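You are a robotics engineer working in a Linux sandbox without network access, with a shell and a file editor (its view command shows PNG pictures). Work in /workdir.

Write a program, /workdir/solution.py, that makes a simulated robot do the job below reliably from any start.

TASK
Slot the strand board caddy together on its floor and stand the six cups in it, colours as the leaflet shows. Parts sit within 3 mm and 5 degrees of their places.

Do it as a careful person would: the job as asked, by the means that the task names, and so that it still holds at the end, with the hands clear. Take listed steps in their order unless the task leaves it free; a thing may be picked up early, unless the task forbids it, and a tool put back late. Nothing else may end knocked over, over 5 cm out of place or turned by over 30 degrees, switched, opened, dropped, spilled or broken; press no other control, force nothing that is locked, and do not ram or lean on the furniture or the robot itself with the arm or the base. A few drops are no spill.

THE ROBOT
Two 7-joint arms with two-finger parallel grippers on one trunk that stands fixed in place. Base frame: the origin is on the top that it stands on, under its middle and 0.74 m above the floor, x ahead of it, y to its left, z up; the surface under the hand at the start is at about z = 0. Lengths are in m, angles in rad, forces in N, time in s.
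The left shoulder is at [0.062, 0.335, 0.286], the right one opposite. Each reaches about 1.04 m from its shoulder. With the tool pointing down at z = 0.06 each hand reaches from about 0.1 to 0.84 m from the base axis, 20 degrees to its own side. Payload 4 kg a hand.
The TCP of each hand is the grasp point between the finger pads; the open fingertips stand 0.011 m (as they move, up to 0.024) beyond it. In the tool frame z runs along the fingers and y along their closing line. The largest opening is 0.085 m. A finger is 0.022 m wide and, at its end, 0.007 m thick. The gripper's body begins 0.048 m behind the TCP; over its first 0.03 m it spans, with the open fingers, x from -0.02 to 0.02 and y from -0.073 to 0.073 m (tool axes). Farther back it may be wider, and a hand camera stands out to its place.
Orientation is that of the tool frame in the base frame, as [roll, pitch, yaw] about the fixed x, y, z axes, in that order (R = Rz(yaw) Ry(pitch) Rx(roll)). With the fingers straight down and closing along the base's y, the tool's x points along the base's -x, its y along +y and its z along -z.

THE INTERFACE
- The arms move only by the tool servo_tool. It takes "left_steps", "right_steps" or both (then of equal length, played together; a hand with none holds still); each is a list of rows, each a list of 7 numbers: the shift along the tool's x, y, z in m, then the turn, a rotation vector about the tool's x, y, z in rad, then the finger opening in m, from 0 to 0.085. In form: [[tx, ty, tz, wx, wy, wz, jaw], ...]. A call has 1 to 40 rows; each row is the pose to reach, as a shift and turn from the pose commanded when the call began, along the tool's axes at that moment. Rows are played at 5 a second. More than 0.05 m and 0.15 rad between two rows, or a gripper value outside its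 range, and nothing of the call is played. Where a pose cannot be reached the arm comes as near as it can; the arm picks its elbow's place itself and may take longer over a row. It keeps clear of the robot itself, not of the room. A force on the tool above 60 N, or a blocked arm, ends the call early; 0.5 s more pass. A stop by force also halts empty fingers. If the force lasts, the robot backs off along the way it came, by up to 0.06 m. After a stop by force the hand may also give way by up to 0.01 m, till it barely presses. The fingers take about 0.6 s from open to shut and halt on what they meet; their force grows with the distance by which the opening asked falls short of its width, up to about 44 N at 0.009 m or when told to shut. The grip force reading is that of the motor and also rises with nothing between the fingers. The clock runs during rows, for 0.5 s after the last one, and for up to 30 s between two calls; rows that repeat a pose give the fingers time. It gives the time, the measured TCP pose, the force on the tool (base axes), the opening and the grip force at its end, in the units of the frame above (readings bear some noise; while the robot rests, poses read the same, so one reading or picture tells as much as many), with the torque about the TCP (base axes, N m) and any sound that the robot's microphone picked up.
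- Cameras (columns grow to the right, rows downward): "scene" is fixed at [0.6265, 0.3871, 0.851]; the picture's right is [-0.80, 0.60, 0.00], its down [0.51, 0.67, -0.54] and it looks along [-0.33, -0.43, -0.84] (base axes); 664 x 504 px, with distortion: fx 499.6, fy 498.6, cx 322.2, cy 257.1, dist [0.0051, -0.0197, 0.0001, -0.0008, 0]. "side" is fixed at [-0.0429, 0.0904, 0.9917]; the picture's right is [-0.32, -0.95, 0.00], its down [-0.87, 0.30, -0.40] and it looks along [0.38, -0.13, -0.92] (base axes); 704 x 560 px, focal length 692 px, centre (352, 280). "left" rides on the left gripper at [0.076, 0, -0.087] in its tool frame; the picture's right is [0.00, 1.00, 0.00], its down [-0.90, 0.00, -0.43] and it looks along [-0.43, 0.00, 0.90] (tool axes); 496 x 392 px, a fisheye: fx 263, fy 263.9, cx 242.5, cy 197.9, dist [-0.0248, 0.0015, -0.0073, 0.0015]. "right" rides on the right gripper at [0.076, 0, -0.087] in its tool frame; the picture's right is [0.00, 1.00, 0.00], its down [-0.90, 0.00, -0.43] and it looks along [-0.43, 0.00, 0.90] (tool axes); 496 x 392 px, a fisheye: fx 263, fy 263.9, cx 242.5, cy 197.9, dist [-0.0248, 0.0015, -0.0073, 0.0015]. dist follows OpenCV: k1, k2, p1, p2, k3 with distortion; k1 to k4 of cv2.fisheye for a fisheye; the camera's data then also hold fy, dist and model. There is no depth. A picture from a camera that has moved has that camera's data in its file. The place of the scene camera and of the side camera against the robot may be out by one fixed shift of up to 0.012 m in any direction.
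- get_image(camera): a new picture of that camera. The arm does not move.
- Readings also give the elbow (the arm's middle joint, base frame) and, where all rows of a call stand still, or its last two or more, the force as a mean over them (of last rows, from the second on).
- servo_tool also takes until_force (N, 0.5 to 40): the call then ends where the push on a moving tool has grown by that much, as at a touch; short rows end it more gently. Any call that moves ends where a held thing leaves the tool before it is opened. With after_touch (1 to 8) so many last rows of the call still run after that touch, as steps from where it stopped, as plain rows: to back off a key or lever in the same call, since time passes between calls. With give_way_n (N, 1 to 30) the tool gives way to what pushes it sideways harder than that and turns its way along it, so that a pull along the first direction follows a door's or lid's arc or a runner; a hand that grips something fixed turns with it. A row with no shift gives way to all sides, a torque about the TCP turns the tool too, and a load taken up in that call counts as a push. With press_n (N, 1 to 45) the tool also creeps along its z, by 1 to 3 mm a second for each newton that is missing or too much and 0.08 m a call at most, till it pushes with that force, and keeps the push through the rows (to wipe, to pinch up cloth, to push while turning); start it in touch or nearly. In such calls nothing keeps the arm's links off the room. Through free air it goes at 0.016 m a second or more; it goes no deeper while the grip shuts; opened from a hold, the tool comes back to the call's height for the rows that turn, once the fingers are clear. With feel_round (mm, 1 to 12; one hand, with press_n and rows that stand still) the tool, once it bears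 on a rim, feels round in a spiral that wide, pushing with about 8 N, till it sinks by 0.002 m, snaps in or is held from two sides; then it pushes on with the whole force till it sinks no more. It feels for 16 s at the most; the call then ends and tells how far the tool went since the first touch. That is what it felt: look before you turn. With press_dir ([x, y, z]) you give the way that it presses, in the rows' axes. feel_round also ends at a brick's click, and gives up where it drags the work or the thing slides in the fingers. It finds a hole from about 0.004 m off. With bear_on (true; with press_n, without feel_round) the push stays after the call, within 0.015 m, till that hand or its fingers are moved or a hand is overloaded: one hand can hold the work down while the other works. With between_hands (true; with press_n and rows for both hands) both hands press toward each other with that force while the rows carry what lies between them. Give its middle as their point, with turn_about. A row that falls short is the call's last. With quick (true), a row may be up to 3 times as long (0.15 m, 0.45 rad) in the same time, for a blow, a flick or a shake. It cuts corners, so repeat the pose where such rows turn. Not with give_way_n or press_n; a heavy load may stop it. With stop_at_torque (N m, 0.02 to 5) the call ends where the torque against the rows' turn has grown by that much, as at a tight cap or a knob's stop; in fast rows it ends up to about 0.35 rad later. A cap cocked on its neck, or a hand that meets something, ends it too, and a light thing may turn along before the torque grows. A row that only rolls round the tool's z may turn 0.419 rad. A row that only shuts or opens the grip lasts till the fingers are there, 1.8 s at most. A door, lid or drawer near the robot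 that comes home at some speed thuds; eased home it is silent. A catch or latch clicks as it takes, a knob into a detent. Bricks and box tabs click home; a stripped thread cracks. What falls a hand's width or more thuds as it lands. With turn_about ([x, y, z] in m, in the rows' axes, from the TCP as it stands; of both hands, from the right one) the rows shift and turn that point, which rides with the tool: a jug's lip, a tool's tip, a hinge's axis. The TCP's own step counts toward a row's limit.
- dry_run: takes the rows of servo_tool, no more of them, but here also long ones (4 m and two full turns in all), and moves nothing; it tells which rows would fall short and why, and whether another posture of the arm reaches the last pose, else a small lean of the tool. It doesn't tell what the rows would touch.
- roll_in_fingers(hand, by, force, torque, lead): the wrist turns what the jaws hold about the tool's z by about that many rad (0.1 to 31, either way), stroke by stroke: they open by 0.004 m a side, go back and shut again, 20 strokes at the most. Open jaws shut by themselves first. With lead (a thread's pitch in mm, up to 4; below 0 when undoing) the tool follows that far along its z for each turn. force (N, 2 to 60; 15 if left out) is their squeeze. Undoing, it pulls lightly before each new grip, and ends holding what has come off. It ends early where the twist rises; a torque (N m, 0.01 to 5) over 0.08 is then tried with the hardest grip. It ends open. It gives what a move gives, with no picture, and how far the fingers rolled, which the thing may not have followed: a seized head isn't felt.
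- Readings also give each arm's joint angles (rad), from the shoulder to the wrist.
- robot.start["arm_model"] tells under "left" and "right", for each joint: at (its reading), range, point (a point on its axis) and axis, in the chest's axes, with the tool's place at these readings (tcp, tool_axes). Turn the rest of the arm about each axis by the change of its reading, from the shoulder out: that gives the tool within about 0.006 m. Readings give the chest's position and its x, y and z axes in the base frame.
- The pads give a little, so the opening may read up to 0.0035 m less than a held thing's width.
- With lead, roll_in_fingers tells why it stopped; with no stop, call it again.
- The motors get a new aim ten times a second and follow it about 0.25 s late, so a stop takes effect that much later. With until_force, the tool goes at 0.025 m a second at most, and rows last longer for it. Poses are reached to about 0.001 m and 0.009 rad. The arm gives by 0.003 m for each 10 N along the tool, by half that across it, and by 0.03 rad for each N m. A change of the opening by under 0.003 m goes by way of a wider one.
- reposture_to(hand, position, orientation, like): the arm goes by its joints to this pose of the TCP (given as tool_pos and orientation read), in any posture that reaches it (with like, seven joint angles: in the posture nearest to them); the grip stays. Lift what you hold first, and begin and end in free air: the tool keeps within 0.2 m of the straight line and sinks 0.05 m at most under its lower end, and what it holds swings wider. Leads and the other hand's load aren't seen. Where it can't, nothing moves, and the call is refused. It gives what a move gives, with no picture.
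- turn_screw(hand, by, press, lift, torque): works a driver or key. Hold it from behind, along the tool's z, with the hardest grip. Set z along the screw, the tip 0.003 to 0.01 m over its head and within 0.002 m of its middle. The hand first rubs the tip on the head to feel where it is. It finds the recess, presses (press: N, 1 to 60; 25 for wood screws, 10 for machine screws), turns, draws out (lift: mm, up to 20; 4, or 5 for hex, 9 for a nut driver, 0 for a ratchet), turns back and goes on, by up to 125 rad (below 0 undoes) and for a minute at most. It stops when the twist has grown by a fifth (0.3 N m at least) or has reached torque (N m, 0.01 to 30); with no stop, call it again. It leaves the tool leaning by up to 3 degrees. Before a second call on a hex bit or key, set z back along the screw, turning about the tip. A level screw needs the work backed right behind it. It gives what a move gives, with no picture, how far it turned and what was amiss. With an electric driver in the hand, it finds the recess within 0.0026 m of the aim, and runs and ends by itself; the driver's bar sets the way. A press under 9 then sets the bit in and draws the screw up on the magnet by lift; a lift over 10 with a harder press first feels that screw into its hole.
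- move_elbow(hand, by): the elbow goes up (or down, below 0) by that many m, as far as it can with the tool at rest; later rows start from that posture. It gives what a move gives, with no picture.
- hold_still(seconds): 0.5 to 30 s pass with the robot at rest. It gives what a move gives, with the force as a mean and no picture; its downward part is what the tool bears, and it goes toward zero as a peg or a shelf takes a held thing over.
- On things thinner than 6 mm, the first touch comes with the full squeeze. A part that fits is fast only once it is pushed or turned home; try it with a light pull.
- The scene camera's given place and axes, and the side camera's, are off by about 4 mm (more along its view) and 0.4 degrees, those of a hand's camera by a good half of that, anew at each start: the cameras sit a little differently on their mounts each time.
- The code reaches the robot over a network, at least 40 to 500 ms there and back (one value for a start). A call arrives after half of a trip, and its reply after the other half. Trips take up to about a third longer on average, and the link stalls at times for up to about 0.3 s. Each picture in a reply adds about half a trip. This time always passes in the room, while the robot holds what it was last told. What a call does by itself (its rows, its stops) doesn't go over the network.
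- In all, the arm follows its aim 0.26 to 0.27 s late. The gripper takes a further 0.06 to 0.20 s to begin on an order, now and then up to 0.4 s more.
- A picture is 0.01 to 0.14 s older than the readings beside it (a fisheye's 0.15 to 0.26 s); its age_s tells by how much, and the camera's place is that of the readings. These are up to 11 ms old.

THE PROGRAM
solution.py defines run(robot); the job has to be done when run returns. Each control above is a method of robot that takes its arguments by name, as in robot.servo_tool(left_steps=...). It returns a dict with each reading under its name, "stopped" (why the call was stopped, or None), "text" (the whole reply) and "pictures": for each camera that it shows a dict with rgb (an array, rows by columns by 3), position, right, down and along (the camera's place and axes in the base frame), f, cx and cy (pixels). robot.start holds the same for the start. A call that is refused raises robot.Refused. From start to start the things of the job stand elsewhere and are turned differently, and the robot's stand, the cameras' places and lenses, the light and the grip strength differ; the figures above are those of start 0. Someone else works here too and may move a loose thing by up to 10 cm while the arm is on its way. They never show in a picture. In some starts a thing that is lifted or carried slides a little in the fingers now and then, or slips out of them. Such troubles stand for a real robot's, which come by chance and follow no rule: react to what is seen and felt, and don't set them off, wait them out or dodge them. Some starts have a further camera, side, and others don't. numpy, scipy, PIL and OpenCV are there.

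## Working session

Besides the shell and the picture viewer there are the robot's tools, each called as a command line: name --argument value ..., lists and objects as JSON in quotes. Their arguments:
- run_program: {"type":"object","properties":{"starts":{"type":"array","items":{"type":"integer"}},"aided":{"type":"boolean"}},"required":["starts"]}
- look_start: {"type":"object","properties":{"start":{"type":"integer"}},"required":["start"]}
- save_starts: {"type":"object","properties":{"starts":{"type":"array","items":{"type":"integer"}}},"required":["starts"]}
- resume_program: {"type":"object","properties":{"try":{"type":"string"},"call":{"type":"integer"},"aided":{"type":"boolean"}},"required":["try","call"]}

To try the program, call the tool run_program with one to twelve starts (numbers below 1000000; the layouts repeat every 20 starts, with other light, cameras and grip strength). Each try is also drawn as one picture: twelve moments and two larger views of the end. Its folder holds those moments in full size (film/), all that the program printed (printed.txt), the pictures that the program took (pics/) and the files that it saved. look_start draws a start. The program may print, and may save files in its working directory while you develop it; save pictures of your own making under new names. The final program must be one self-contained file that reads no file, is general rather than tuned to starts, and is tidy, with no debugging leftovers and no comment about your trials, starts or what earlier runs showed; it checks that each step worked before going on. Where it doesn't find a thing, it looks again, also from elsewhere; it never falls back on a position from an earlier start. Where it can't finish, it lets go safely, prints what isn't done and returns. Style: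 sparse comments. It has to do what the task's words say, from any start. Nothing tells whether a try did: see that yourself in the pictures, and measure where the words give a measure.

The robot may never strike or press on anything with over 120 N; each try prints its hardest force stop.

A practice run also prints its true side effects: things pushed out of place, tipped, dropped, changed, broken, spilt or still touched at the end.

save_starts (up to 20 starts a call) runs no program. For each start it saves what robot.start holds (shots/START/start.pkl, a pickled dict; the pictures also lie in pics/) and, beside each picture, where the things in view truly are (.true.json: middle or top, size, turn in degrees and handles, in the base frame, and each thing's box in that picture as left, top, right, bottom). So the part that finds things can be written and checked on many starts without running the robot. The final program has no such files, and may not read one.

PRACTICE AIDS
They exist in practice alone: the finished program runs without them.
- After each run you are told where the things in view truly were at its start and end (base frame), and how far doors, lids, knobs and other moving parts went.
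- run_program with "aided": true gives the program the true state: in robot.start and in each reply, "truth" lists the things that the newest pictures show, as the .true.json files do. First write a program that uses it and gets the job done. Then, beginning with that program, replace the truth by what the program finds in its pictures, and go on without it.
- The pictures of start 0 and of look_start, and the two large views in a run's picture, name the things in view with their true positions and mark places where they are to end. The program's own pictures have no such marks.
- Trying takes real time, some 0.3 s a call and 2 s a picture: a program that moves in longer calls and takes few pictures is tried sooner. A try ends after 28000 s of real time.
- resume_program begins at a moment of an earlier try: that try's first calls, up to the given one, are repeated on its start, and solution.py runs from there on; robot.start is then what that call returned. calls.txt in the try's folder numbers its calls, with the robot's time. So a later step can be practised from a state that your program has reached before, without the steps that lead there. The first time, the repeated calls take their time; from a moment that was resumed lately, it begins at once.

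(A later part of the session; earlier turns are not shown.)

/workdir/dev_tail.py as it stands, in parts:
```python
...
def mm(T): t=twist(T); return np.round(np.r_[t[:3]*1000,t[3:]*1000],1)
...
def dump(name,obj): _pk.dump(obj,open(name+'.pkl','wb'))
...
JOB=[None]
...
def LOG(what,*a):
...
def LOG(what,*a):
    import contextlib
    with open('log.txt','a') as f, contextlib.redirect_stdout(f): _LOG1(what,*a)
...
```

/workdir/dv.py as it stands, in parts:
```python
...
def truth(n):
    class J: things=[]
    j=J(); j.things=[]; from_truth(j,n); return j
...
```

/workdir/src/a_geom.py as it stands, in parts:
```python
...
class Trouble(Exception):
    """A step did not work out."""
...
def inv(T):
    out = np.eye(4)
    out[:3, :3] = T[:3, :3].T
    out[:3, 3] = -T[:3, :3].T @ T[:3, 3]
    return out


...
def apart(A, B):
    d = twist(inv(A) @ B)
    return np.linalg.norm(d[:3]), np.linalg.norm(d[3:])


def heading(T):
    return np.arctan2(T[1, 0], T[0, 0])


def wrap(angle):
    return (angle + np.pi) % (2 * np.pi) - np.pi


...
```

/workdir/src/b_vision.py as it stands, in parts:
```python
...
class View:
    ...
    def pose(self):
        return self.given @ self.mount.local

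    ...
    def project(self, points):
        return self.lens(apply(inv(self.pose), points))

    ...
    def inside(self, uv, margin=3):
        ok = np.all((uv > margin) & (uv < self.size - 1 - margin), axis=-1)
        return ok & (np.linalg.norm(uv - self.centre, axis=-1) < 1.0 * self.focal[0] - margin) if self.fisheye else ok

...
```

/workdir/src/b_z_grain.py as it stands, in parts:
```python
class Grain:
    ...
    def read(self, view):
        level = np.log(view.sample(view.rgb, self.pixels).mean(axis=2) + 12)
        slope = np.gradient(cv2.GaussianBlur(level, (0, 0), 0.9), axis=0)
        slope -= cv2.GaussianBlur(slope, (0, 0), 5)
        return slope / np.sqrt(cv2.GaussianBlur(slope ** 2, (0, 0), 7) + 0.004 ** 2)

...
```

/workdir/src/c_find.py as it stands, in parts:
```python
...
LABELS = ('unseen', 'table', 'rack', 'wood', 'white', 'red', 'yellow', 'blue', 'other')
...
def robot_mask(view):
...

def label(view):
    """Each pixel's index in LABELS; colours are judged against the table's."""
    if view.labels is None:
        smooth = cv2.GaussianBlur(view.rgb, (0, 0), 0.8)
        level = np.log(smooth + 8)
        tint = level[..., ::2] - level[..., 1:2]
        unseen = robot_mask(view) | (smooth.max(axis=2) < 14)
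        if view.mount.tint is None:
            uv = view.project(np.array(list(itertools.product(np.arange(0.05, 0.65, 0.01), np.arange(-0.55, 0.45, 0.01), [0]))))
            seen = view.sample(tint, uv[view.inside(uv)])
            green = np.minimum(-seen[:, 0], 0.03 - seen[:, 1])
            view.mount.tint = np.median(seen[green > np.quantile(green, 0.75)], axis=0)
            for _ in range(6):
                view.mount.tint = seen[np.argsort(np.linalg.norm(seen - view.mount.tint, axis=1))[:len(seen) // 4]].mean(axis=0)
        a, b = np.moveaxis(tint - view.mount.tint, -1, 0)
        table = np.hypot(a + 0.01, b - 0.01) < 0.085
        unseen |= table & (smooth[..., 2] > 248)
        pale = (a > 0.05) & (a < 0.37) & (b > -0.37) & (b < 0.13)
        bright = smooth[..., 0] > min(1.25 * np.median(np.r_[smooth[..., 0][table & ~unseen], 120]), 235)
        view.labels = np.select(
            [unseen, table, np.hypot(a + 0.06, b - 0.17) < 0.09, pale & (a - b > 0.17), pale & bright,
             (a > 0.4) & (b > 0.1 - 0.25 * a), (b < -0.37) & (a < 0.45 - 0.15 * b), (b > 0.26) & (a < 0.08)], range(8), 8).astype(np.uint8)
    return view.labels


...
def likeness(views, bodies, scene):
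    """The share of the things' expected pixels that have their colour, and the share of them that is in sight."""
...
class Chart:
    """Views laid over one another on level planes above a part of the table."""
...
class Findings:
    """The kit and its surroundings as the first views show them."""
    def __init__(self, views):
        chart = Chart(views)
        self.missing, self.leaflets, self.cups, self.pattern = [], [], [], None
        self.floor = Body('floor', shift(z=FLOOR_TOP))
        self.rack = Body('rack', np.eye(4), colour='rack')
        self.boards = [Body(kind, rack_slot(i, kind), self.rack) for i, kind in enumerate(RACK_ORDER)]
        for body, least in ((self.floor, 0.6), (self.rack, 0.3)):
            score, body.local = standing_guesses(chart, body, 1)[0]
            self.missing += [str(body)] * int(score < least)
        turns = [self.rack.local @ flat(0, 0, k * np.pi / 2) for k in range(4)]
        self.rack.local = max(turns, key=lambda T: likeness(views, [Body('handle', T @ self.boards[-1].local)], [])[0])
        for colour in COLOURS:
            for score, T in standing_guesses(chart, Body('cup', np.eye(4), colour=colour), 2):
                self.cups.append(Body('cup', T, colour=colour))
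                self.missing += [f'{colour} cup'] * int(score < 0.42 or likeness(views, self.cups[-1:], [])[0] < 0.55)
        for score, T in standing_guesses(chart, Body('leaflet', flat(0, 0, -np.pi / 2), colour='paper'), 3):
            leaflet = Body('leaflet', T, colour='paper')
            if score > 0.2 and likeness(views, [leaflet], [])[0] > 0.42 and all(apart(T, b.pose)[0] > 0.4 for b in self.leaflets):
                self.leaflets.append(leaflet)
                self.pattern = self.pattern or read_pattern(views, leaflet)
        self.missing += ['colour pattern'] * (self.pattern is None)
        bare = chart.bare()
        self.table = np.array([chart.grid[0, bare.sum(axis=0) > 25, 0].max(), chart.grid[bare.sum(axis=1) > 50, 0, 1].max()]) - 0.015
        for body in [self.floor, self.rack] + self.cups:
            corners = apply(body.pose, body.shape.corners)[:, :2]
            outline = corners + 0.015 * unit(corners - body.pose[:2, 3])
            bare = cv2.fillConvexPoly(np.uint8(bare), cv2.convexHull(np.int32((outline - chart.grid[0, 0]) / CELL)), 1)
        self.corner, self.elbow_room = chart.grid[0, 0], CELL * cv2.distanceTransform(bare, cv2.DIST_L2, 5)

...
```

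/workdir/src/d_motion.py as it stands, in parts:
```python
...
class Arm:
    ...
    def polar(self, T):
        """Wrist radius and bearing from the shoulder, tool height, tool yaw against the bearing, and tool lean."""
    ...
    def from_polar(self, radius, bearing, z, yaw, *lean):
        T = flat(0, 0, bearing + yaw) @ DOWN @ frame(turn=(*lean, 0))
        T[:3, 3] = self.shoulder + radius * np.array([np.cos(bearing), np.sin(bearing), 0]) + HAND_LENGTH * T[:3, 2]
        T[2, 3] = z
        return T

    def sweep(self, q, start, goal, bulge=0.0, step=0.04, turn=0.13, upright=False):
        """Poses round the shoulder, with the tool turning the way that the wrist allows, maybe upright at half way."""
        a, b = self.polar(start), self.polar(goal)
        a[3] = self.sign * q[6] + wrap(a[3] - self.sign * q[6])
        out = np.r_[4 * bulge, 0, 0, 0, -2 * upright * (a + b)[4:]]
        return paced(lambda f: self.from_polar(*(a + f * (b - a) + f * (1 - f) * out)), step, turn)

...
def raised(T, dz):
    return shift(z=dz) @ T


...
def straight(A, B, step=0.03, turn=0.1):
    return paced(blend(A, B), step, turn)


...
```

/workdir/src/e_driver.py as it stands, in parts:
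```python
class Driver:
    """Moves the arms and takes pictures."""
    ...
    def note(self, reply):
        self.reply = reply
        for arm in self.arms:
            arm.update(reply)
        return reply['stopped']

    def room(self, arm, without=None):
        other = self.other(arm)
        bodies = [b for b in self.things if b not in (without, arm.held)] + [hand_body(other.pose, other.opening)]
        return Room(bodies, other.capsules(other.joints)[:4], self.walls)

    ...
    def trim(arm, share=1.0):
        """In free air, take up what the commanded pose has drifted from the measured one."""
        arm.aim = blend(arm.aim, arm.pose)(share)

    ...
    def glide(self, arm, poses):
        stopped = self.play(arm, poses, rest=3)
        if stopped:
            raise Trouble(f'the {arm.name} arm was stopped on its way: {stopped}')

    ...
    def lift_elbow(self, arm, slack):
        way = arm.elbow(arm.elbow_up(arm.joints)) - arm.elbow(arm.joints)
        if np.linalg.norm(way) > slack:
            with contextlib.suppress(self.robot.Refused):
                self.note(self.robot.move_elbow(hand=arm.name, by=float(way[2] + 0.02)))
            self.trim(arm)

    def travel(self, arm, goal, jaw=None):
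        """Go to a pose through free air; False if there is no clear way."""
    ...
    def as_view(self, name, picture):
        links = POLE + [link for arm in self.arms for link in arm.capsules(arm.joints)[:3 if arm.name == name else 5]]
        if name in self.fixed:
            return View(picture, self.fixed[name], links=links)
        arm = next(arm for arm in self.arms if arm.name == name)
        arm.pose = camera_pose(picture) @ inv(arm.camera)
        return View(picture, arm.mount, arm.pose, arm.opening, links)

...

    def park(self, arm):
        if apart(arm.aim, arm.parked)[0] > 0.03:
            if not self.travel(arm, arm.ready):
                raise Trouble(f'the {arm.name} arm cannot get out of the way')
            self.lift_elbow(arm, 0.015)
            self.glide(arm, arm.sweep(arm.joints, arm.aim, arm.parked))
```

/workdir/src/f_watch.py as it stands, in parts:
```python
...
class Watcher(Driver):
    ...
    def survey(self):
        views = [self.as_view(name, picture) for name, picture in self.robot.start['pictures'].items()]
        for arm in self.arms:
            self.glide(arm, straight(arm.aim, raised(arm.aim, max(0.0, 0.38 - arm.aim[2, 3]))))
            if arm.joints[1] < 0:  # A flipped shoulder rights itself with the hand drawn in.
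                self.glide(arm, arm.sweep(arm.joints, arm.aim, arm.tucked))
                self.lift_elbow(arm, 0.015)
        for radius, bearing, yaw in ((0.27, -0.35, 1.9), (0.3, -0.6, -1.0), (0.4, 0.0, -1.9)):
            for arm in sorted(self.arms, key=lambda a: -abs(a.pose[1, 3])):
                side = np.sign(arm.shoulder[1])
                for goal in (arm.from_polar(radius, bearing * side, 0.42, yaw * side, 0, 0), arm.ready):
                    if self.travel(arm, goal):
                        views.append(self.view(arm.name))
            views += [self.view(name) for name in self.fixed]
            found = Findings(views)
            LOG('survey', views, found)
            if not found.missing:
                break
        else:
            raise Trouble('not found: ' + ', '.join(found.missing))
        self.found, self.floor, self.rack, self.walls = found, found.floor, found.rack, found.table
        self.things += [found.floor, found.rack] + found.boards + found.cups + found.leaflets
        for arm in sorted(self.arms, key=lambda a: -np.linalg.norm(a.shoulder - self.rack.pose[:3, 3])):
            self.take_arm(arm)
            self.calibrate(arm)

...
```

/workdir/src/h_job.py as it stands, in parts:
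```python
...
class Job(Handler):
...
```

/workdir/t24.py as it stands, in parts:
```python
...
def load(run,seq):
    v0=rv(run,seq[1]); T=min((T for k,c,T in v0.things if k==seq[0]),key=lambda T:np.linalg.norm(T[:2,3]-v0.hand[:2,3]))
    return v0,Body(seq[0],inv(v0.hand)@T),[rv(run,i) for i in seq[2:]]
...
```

```bash
cd /workdir; cat > t48.py <<'E'
import pickle,numpy as np,itertools
out=pickle.load(open('ck/tints.pkl','rb'))
grid=np.array(list(itertools.product(np.arange(0.05, 0.65, 0.01), np.arange(-0.55, 0.45, 0.01), [0])))
inner=(grid[:,0]<0.53)&(grid[:,1]>-0.46)
for r in (0.04,0.06):
  E=[]
  for (n,k),o in out.items():
    use=o['free']&inner
    if use.sum()<100: print(n,k,'few',use.sum()); continue
    s=o['T'][use][::max(1,use.sum()//1000)]
    near=np.linalg.norm(s[:,None]-s,axis=2)<r
    c=near.sum(1); best=c.argmax(); est=s[near[best]].mean(0)
    far=np.linalg.norm(s-est,axis=1)>0.12
    E.append((np.linalg.norm(est-o['true']),c[far].max()/c.max(),c.max()/len(s),n,k))
  print(r,'worst err',[(round(float(e[0]),3),)+e[3:] for e in sorted(E)[-4:]]); print('  rival',[(round(float(e[1]),2),)+e[3:] for e in sorted(E,key=lambda e:e[1])[-4:]],'share',min(e[2] for e in E))
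E
OMP_NUM_THREADS=1 python3 t48.py; python3 - <<'E'
import cv2,numpy as np
ims=[cv2.resize(cv2.imread('/workdir/shots/%d/pics/000_%s.png'%(n,k)),(330,260)) for n,k in((86,'scene'),(126,'side'),(126,'scene'),(32,'scene'))]
cv2.imwrite('/workdir/v/a.png',np.hstack(ims))
E
```

```text
86 scene few 0
0.04 worst err [(0.01, 84, 'left'), (0.01, 49, 'scene'), (0.01, 97, 'scene'), (0.011, 77, 'scene')]
  rival [(0.53, 84, 'left'), (0.59, 103, 'right'), (0.6, 98, 'right'), (0.61, 16, 'scene')] share 0.2942097026604069
86 scene few 0
0.06 worst err [(0.017, 94, 'left'), (0.018, 44, 'scene'), (0.023, 105, 'left'), (0.026, 54, 'left')]
  rival [(0.64, 78, 'right'), (0.66, 16, 'scene'), (0.78, 103, 'right'), (0.82, 98, 'right')] share 0.34976525821596244
```

View /workdir/v/a.png

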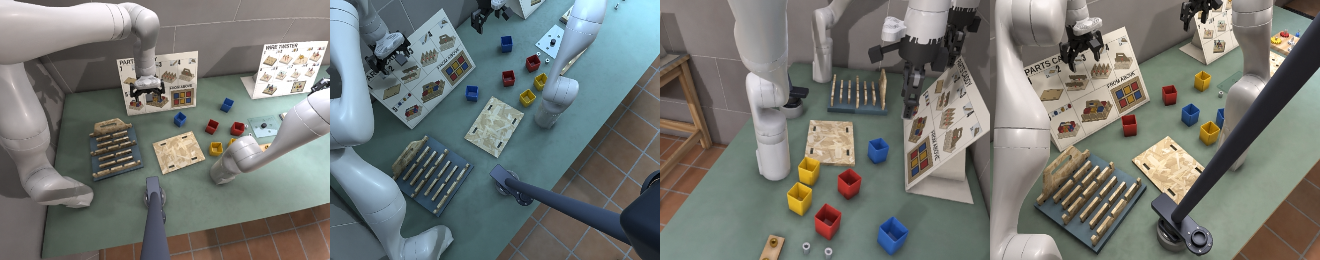

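```bash
cd /workdir; python3 - <<'E'
p='src/c_find.py'; s=open(p).read()
old=s[s.index("def label(view):"):s.index("        a, b = np.moveaxis(tint - view.mount.tint")]
new='''def tints(view):
    """The smoothed picture, its red and blue against its green, and where it shows nothing of the room."""
    smooth = cv2.GaussianBlur(view.rgb, (0, 0), 0.8)
    level = np.log(smooth + 8)
    return smooth, level[..., ::2] - level[..., 1:2], robot_mask(view) | (smooth.max(axis=2) < 14)


def table_tint(views):
    """The commonest tint where one camera's views meet the table."""
    points, seen = np.array(list(itertools.product(np.arange(0.05, 0.53, 0.015), np.arange(-0.45, 0.45, 0.015), [0]))), [np.zeros((1, 2))]
    for view in views:
        _, tint, unseen = tints(view)
        uv = view.project(points)
        u, v = np.int32(uv[view.inside(uv)]).T
        seen.append(tint[v, u][~unseen[v, u]])
    seen = np.vstack(seen)
    seen = seen[::1 + len(seen) // 1500]
    near = np.linalg.norm(seen[:, None] - seen, axis=2) < 0.04
    return seen[near[near.sum(axis=1).argmax()]].mean(axis=0)


def label(view):
    """Each pixel's index in LABELS; colours are judged against the table's."""
    if view.labels is None:
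        smooth, tint, unseen = tints(view)
'''
s=s.replace(old,new)
s=s.replace("""        chart = Chart(views)
        self.missing""","""        for mount in {view.mount for view in views}:
            mount.tint = table_tint([view for view in views if view.mount is mount])
        chart = Chart(views)
        self.missing""")
open(p,'w').write(s)

p='src/f_watch.py'; s=open(p).read()
old=s[s.index("        for arm in self.arms:\n            self.glide(arm, straight(arm.aim, raised(arm.aim, max(0.0, 0.38"):s.index("        for radius, bearing, yaw in ((0.27")]
new='''        for arm in sorted(self.arms, key=lambda a: a.pose[1, 3] / a.shoulder[1]):
            self.get_ready(arm)
'''
s=s.replace(old,new).replace("for arm in sorted(self.arms, key=lambda a: -abs(a.pose[1, 3])):","for arm in self.arms:")
open(p,'w').write(s)

p='src/e_driver.py'; s=open(p).read()
old=s[s.index("    def park(self, arm):"):]
new='''    def get_ready(self, arm):
        """Draw the hand up and in, and bring the arm to its ready pose with the elbow on top."""
        radius, bearing, z, *turn = arm.polar(arm.aim)
        self.glide(arm, straight(arm.aim, arm.from_polar(min(radius, 0.48), bearing, max(z, 0.38), *turn)))
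        self.travel(arm, arm.ready)
        if np.abs(arm.joints - arm.ready_joints).max() > 0.7:
            self.reposture(arm)

    def reposture(self, arm):
        orientation = Rotation.from_matrix(arm.ready[:3, :3]).as_euler('xyz')
        try:
            self.note(self.robot.reposture_to(hand=arm.name, position=arm.ready[:3, 3].tolist(), orientation=orientation.tolist(), like=arm.ready_joints.tolist()))
        except self.robot.Refused as refusal:
            raise Trouble(f'the {arm.name} arm cannot get out of the way') from refusal
        LOG('say', 'NOTE reposture', arm.name, arm.joints.round(2), arm.ready_joints.round(2), self.reply['text'][:200])
        self.trim(arm)

    def park(self, arm):
        if apart(arm.aim, arm.parked)[0] > 0.03:
            if not self.travel(arm, arm.ready):
                raise Trouble(f'the {arm.name} arm cannot get out of the way')
            self.lift_elbow(arm, 0.015)
            self.glide(arm, arm.sweep(arm.joints, arm.aim, arm.parked))
'''
s=s.replace(old,new); open(p,'w').write(s)
E
grep -n "class Mount" -A12 src/b_vision.py | head -30
cat > t49.py <<'E'
exec(open('dv.py').read())
import os
N=sorted(int(d) for d in os.listdir('shots'))
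N=[n for n in N if n>=20][int(sys.argv[1])::2] if len(sys.argv)==2 else list(map(int,sys.argv[2:]))
for n in N:
    st=pickle.load(open('shots/%d/start.pkl'%n,'rb'))
    class R: start=st
    d=Driver(R); j=truth(n%20)
    vs=[d.as_view(k,p) for k,p in st['pictures'].items() if k!='side' or (n//20)%2]
    f=Findings(vs)
    def off(a,b,sym): return '%.0f/%.0f'%(1000*apart(a,b)[0],np.degrees(abs(wrap((heading(a)-heading(b))*sym)/sym)))
    cups=[min(np.linalg.norm(c.middle-t.middle) for t in j.cups if t.colour==c.colour) for c in f.cups]
    lf=[b for b in j.things if b.kind=='leaflet']
    print(n,len(vs),'floor',off(f.floor.pose,j.floor.pose,2),'rack',off(f.rack.pose,j.rack.pose,1),'cups %.0f'%(1000*max(cups)),'leaf',len(f.leaflets),[off(l.pose,lf[0].pose,1) for l in f.leaflets[:2] if lf and apart(l.pose,lf[0].pose)[0]<0.2],f.table.round(2),''.join(c[0] for c in f.pattern or ()),f.missing,flush=True)
E
(OMP_NUM_THREADS=1 python3 t49.py 0 > o1.txt 2>&1 &) ; cat > x8.py <<'E'

def run(robot):
    job=Job(robot); JOB[0]=job
    for arm in sorted(job.arms,key=lambda a:a.pose[1,3]/a.shoulder[1]):
        q=arm.joints; job.get_ready(arm); print(arm.name,q.round(1),'->',arm.joints.round(2),'t',job.reply['t'],mm(inv(arm.ready)@arm.pose))
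E
./build.sh dev_tail.py x8.py
```

```text
13:class Mount:
14-    """How a camera really sits against its given place."""
15-
16-    def __init__(self):
17-        self.local, self.tint = np.eye(4), None
18-
19-
20-def camera_pose(picture):
21-    axes = np.array([picture[k] for k in ('right', 'down', 'along')], float).T
22-    return frame(picture['position'], Rotation.from_matrix(axes).as_rotvec())
23-
24-
25-class View:
```

run_program --starts '[32,120,122]'

```text
start 32: the program ran to its end; ended at 20 s after 6 calls; force stops 0; side effects: none; picture: runs/026_start32/film.png
truly, at the start (base frame, m): caddy floor middle [0.157, -0.149, 0.006], turned 178.0 degrees; caddy side middle [0.148, 0.085, 0.034], turned -75.0 degrees; caddy side middle [0.252, 0.113, 0.034], turned -75.0 degrees; cross board middle [0.183, 0.094, 0.028], turned -75.0 degrees; cross board middle [0.218, 0.104, 0.028], turned -75.0 degrees; cross board middle [0.287, 0.122, 0.028], turned -75.0 degrees; cross board middle [0.322, 0.132, 0.028], turned -75.0 degrees; handle board middle [0.357, 0.141, 0.066], turned -75.0 degrees; red parts cup middle [0.39, -0.15, 0.031], turned 149.0 degrees; red parts cup middle [0.411, -0.38, 0.031], turned -27.0 degrees; yellow parts cup middle [0.165, -0.344, 0.031], turned -99.0 degrees; yellow parts cup middle [0.38, -0.55, 0.031], turned 0.0 degrees; blue parts cup middle [0.174, -0.447, 0.031], turned 150.0 degrees; blue parts cup middle [0.275, -0.361, 0.031], turned -95.0 degrees; caddy leaflet middle [0.568, -0.115, 0.133], turned -92.0 degrees; spacer sleeve middle [0.285, -0.565, 0.011], turned -90.0 degrees
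truly, at the end (base frame, m): caddy floor middle [0.157, -0.149, 0.006], turned 178.0 degrees; caddy side middle [0.148, 0.085, 0.034], turned -75.0 degrees; caddy side middle [0.252, 0.113, 0.034], turned -75.0 degrees; cross board middle [0.183, 0.094, 0.028], turned -75.0 degrees; cross board middle [0.218, 0.104, 0.028], turned -75.0 degrees; cross board middle [0.287, 0.122, 0.028], turned -75.0 degrees; cross board middle [0.322, 0.132, 0.028], turned -75.0 degrees; handle board middle [0.357, 0.141, 0.066], turned -75.0 degrees; red parts cup middle [0.39, -0.15, 0.031], turned 149.0 degrees; red parts cup middle [0.411, -0.38, 0.031], turned -27.0 degrees; yellow parts cup middle [0.165, -0.344, 0.031], turned -99.0 degrees; yellow parts cup middle [0.38, -0.55, 0.031], turned 0.0 degrees; blue parts cup middle [0.174, -0.447, 0.031], turned 150.0 degrees; blue parts cup middle [0.275, -0.361, 0.031], turned -95.0 degrees; caddy leaflet middle [0.568, -0.115, 0.133], turned -92.0 degrees
left [ 0.7  0.9  0.1  0.7 -0.1  1.6  2.4] -> [ 0.69  0.11  0.64  1.4  -0.07  1.66  0.09] t 10.4 [ 0.6  0.4 -0.1 -1.6 -0.  -0. ]
right [ 0.1  0.3  0.7  1.7 -0.2  1.3 -2.5] -> [ 0.24  0.11  0.1   1.38 -0.01  1.65  0.01] t 20.3 [ 0.3 -0.4 -0.8 -3.6  2.   0. ]

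start 120: the program ran to its end; ended at 27 s after 8 calls; force stops 0; side effects: none; picture: runs/026_start120/film.png
truly, at the start (base frame, m): caddy floor middle [0.215, -0.099, 0.006], turned -10.0 degrees; caddy side middle [0.305, 0.167, 0.034], turned -87.0 degrees; caddy side middle [0.413, 0.172, 0.034], turned -87.0 degrees; cross board middle [0.341, 0.169, 0.028], turned -87.0 degrees; cross board middle [0.377, 0.171, 0.028], turned -87.0 degrees; cross board middle [0.448, 0.174, 0.028], turned -87.0 degrees; cross board middle [0.484, 0.176, 0.028], turned -87.0 degrees; handle board middle [0.52, 0.178, 0.066], turned -87.0 degrees; red parts cup middle [0.45, -0.012, 0.031], turned -160.0 degrees; red parts cup middle [0.352, -0.28, 0.031], turned -129.0 degrees; yellow parts cup middle [0.523, -0.374, 0.031], turned -163.0 degrees; yellow parts cup middle [0.297, -0.401, 0.031], turned -74.0 degrees; blue parts cup middle [0.501, -0.25, 0.031], turned 157.0 degrees; blue parts cup middle [0.413, -0.142, 0.031], turned -156.0 degrees; spacer sleeve middle [0.385, -0.465, 0.011], turned -90.0 degrees; spacer sleeve middle [0.33, -0.465, 0.011], turned -90.0 degrees
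truly, at the end (base frame, m): caddy floor middle [0.215, -0.099, 0.006], turned -10.0 degrees; caddy side middle [0.305, 0.167, 0.034], turned -87.0 degrees; caddy side middle [0.413, 0.172, 0.034], turned -87.0 degrees; cross board middle [0.341, 0.169, 0.028], turned -87.0 degrees; cross board middle [0.377, 0.171, 0.028], turned -87.0 degrees; cross board middle [0.448, 0.174, 0.028], turned -87.0 degrees; cross board middle [0.484, 0.176, 0.028], turned -87.0 degrees; handle board middle [0.52, 0.178, 0.066], turned -87.0 degrees; red parts cup middle [0.45, -0.012, 0.031], turned -160.0 degrees; red parts cup middle [0.352, -0.28, 0.031], turned -129.0 degrees; yellow parts cup middle [0.523, -0.374, 0.031], turned -163.0 degrees; yellow parts cup middle [0.297, -0.401, 0.031], turned -74.0 degrees; blue parts cup middle [0.501, -0.25, 0.031], turned 157.0 degrees; blue parts cup middle [0.413, -0.142, 0.031], turned -156.0 degrees; slotted board holder middle [0.413, 0.172, 0.011], turned -87.0 degrees
left [ 0.5  0.2 -0.3  1.5  0.1  1.4  2.4] -> [ 0.3   0.11  0.19  1.38 -0.02  1.66  0.04] t 9.0 [ 0.  -0.7 -1.3 -1.6 -0.   5. ]
right [ 2.1 -0.7  1.4  1.8  0.7  1.6  2.3] -> [ 0.34  0.11  0.23  1.38 -0.02  1.66  0.03] t 26.8 [-0.2  0.1  0.1 -3.6 -2.  -2. ]

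start 122: the program ran to its end; ended at 28 s after 8 calls; force stops 0; side effects: none; picture: runs/026_start122/film.png
truly, at the start (base frame, m): caddy floor middle [0.315, -0.15, 0.006], turned -90.0 degrees; caddy side middle [0.159, 0.162, 0.034], turned -87.0 degrees; caddy side middle [0.267, 0.168, 0.034], turned -87.0 degrees; cross board middle [0.195, 0.164, 0.028], turned -87.0 degrees; cross board middle [0.231, 0.166, 0.028], turned -87.0 degrees; cross board middle [0.303, 0.171, 0.028], turned -87.0 degrees; cross board middle [0.339, 0.173, 0.028], turned -87.0 degrees; handle board middle [0.375, 0.175, 0.066], turned -87.0 degrees; red parts cup middle [0.171, -0.203, 0.031], turned -60.0 degrees; red parts cup middle [0.254, -0.382, 0.031], turned -91.0 degrees; yellow parts cup middle [0.405, -0.523, 0.031], turned 57.0 degrees; yellow parts cup middle [0.268, -0.463, 0.031], turned -77.0 degrees; blue parts cup middle [0.444, -0.218, 0.031], turned 93.0 degrees; blue parts cup middle [0.457, -0.37, 0.031], turned -22.0 degrees; caddy leaflet middle [0.598, -0.088, 0.133], turned -92.0 degrees; slotted board holder middle [0.267, 0.168, 0.011], turned -87.0 degrees
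truly, at the end (base frame, m): caddy floor middle [0.315, -0.15, 0.006], turned -90.0 degrees; caddy side middle [0.159, 0.162, 0.034], turned -87.0 degrees; caddy side middle [0.267, 0.168, 0.034], turned -87.0 degrees; cross board middle [0.195, 0.164, 0.028], turned -87.0 degrees; cross board middle [0.231, 0.166, 0.028], turned -87.0 degrees; cross board middle [0.303, 0.171, 0.028], turned -87.0 degrees; cross board middle [0.339, 0.173, 0.028], turned -87.0 degrees; handle board middle [0.375, 0.175, 0.066], turned -87.0 degrees; red parts cup middle [0.171, -0.203, 0.031], turned -60.0 degrees; red parts cup middle [0.254, -0.382, 0.031], turned -91.0 degrees; yellow parts cup middle [0.405, -0.523, 0.031], turned 57.0 degrees; yellow parts cup middle [0.268, -0.463, 0.031], turned -77.0 degrees; blue parts cup middle [0.444, -0.218, 0.031], turned 93.0 degrees; blue parts cup middle [0.457, -0.37, 0.031], turned -22.0 degrees; caddy leaflet middle [0.598, -0.088, 0.133], turned -92.0 degrees; slotted board holder middle [0.267, 0.168, 0.011], turned -87.0 degrees
left [ 0.4  0.6 -0.3  0.9  0.2  1.6  2.5] -> [ 0.29  0.1   0.17  1.38 -0.02  1.65  0.04] t 9.6 [-0.6 -0.7 -0.4 -1.6  1.   5. ]
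right [ 2.1 -0.5  1.3  1.8  0.5  1.6  2.3] -> [ 0.33  0.1   0.21  1.39 -0.02  1.65  0.03] t 27.4 [ 0.1 -0.3  0.  -1.6  4.   0. ]
```

```bash
cd /workdir; cat runs/026_start*/log.txt | cut -c1-330; cat runs/026_start120/calls.txt; cat o1.txt
```

```text
27 NOTE reposture right [ 0.34  0.11  0.23  1.38 -0.02  1.66  0.03] [ 0.32  0.11  0.2   1.38 -0.02  1.65  0.03] t: 26.8
left_tool_pos: [0.4161, 0.2769, 0.4212]
left_orientation: [3.14, 0.0, -0.155]
left_force: [0.0, 0.4, -0.3]
left_moment: [0.02, -0.01, 0.01]
left_opening: 0.0852
left_grasp_force: 0.1
left_join
   joints differ [ 2.42 -0.16  2.16  1.4   0.13  1.66 -0.09] expected [ 1.12  0.68  2.01  1.41 -0.67  1.97  0.85]
27 NOTE reposture right [ 0.33  0.1   0.21  1.39 -0.02  1.65  0.03] [ 0.32  0.11  0.2   1.39 -0.02  1.65  0.03] t: 27.4
left_tool_pos: [0.4155, 0.2771, 0.4203]
left_orientation: [3.14, -0.001, -0.155]
left_force: [-0.4, -0.2, -0.3]
left_moment: [0.0, 0.03, 0.0]
left_opening: 0.0852
left_grasp_force: 0.0
left_jo
1 2.0 s servo_tool
2 7.4 s servo_tool
3 9.0 s servo_tool
4 11.2 s servo_tool
5 13.3 s move_elbow
6 18.7 s servo_tool
7 20.4 s servo_tool
8 26.8 s reposture_to
32 4 floor 7/1 rack 4/0 cups 608 leaf 2 ['26/0'] [0.7  0.48] byrryb ['floor', 'blue cup']
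36 4 floor 7/0 rack 6/1 cups 26 leaf 2 ['9/0'] [0.7  0.55] byrryb []
41 3 floor 4/1 rack 8/0 cups 27 leaf 1 ['7/1'] [0.73 0.58] byrryb []
43 3 floor 5/0 rack 7/1 cups 9 leaf 1 [] [0.8  0.42]  ['colour pattern']
45 3 floor 3/1 rack 6/180 cups 17 leaf 2 ['6/0'] [0.78 0.63] byrryb ['blue cup']
```

View /workdir/runs/026_start120/film.png

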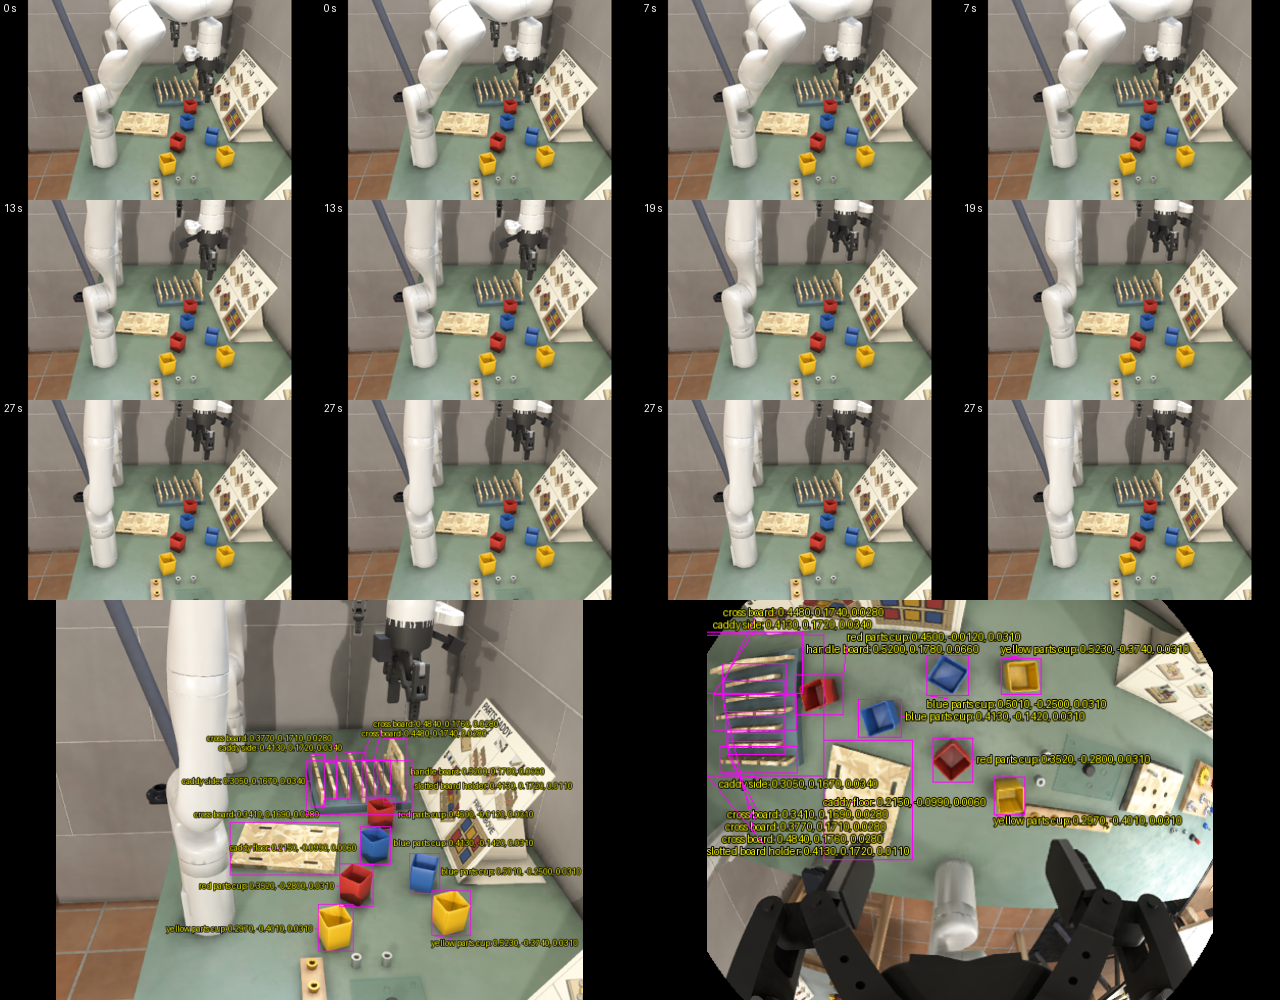

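```bash
cd /workdir; pkill -f t49.py; python3 - <<'E'
p='src/e_driver.py'; s=open(p).read()
old=s[s.index("        self.travel(arm, arm.ready)\n        if np.abs"):s.index("    def reposture(")]
new='''        twisted = arm.joints[1] < 0 or abs(arm.joints[2]) > 1
        if twisted or not self.travel(arm, arm.ready) or np.abs(arm.joints - arm.ready_joints).max() > 0.7:
            self.reposture(arm)

'''
s=s.replace(old,new).replace(", self.reply['text'][:200])",")"); open(p,'w').write(s)
E
cat > t50.py <<'E'
exec(open('dv.py').read())
import os
N=sorted(int(d) for d in os.listdir('shots'))
rec=[]
for n in N[int(sys.argv[1])::2]:
    st=pickle.load(open('shots/%d/start.pkl'%n,'rb'))
    class R: start=st
    d=Driver(R); j=truth(n%20)
    for k,p in st['pictures'].items():
        v=d.as_view(k,p); v.mount.tint=table_tint([v])
        for b in [j.floor,j.rack]+j.cups:
            fam=[b]+(j.boards if b is j.rack else [])
            share,sight=likeness([v],fam,j.things)
            if sight>0.6: rec.append((n,k,b.colour,share,float(v.rgb.mean())))
pickle.dump(rec,open('ck/like%s.pkl'%sys.argv[1],'wb'))
E
(OMP_NUM_THREADS=1 python3 t50.py 0 & OMP_NUM_THREADS=1 python3 t50.py 1; wait); python3 - <<'E'
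import pickle,numpy as np
rec=pickle.load(open('/workdir/ck/like0.pkl','rb'))+pickle.load(open('/workdir/ck/like1.pkl','rb'))
for cams in(('left','right'),('scene','side')):
  for c in('wood','rack','red','yellow','blue'):
    R=sorted([r for r in rec if r[1] in cams and r[2]==c],key=lambda r:r[3])
    print(cams,c,len(R),'med %.2f'%np.median([r[3] for r in R]),[(r[0],r[1][:2],round(float(r[3]),2)) for r in R[:6]])
E
```

```text
('left', 'right') wood 189 med 0.98 [(35, 'le', 0.08), (67, 'ri', 0.25), (117, 'ri', 0.33), (87, 'ri', 0.46), (62, 'ri', 0.49), (96, 'le', 0.5)]
('left', 'right') rack 128 med 0.81 [(74, 'le', 0.13), (54, 'le', 0.62), (105, 'ri', 0.68), (10, 'ri', 0.69), (67, 'ri', 0.69), (5, 'ri', 0.7)]
('left', 'right') red 205 med 0.91 [(35, 'le', 0.73), (96, 'le', 0.75), (108, 'le', 0.75), (115, 'le', 0.76), (9, 'le', 0.77), (92, 'ri', 0.78)]
('left', 'right') yellow 279 med 0.92 [(19, 'le', 0.66), (1, 'ri', 0.71), (61, 'ri', 0.72), (54, 'le', 0.75), (58, 'ri', 0.75), (123, 'ri', 0.76)]
('left', 'right') blue 282 med 0.93 [(52, 'le', 0.75), (9, 'le', 0.79), (83, 'le', 0.8), (130, 'le', 0.81), (109, 'le', 0.81), (45, 'le', 0.83)]
('scene', 'side') wood 201 med 0.96 [(111, 'si', 0.64), (88, 'si', 0.77), (47, 'sc', 0.78), (40, 'sc', 0.81), (42, 'sc', 0.81), (71, 'si', 0.82)]
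('scene', 'side') rack 178 med 0.73 [(36, 'sc', 0.31), (19, 'sc', 0.32), (134, 'si', 0.34), (17, 'si', 0.37), (1, 'sc', 0.37), (105, 'sc', 0.37)]
('scene', 'side') red 385 med 0.84 [(96, 'sc', 0.54), (115, 'si', 0.55), (1, 'sc', 0.58), (106, 'sc', 0.61), (19, 'sc', 0.62), (76, 'sc', 0.63)]
('scene', 'side') yellow 382 med 0.87 [(19, 'sc', 0.5), (19, 'sc', 0.61), (96, 'sc', 0.64), (1, 'sc', 0.66), (100, 'sc', 0.67), (118, 'sc', 0.67)]
('scene', 'side') blue 373 med 0.86 [(19, 'sc', 0.55), (19, 'sc', 0.57), (17, 'si', 0.62), (96, 'sc', 0.66), (1, 'sc', 0.66), (106, 'sc', 0.66)]
```

```bash
cd /workdir; ls; wc -l src/*.py; cat build.sh; ls bak; ls runs | tail -30
```

```text
bak
base.py
build.sh
ck
dev_tail.py
dv.py
fake.py
fits.py
o1.txt
o2.txt
pecks.py
pics
runs
scan.py
shots
show_truth.py
solution.py
src
start0
t1.py
t10.py
t11.py
t12.py
t13.py
t14.py
t15.py
t16.py
t17.py
t18.py
t19.py
t2.py
t20.py
t21.py
t22.py
t23.py
t24.py
t25.py
t26.py
t27.py
t28.py
t29.py
t3.py
t30.py
t31.py
t32.py
t33.py
t34.py
t35.py
t36.py
t37.py
t38.py
t39.py
t4.py
t40.py
t41.py
t42.py
t43.py
t44.py
t45.py
t46.py
t47.py
t48.py
t49.py
t5.py
t50.py
t6.py
t7.py
t8.py
t9.py
v
vis.py
x1.py
x2.py
x3.py
x4.py
x5.py
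x6.py
x7.py
x8.py
   312 src/a_geom.py
   226 src/b_vision.py
    43 src/b_z_grain.py
   208 src/c_find.py
   163 src/c_z_fallen.py
   244 src/d_motion.py
   157 src/e_driver.py
   191 src/f_watch.py
   288 src/g_plan.py
   436 src/h_job.py
  2268 total
#!/bin/bash
cd /workdir; cat src/*.py > solution.py; for f in "$@"; do cat $f >> solution.py; done
f_job_009.py
src_011
src_013
src_014
src_015
src_016
src_018
src_019
src_019pre
016_start13
016_start6
017_start12
018_start0
018_start12
018_start2
018_start3
019_start20
019_start21
019_start22
019_start23
019_start24
019_start25
019_start26
019_start27
019_start28
019_start29
020_start30
020_start31
020_start32
020_start33
020_start34
020_start35
020_start36
020_start37
020_start38
020_start39
026_start120
026_start122
026_start32
```

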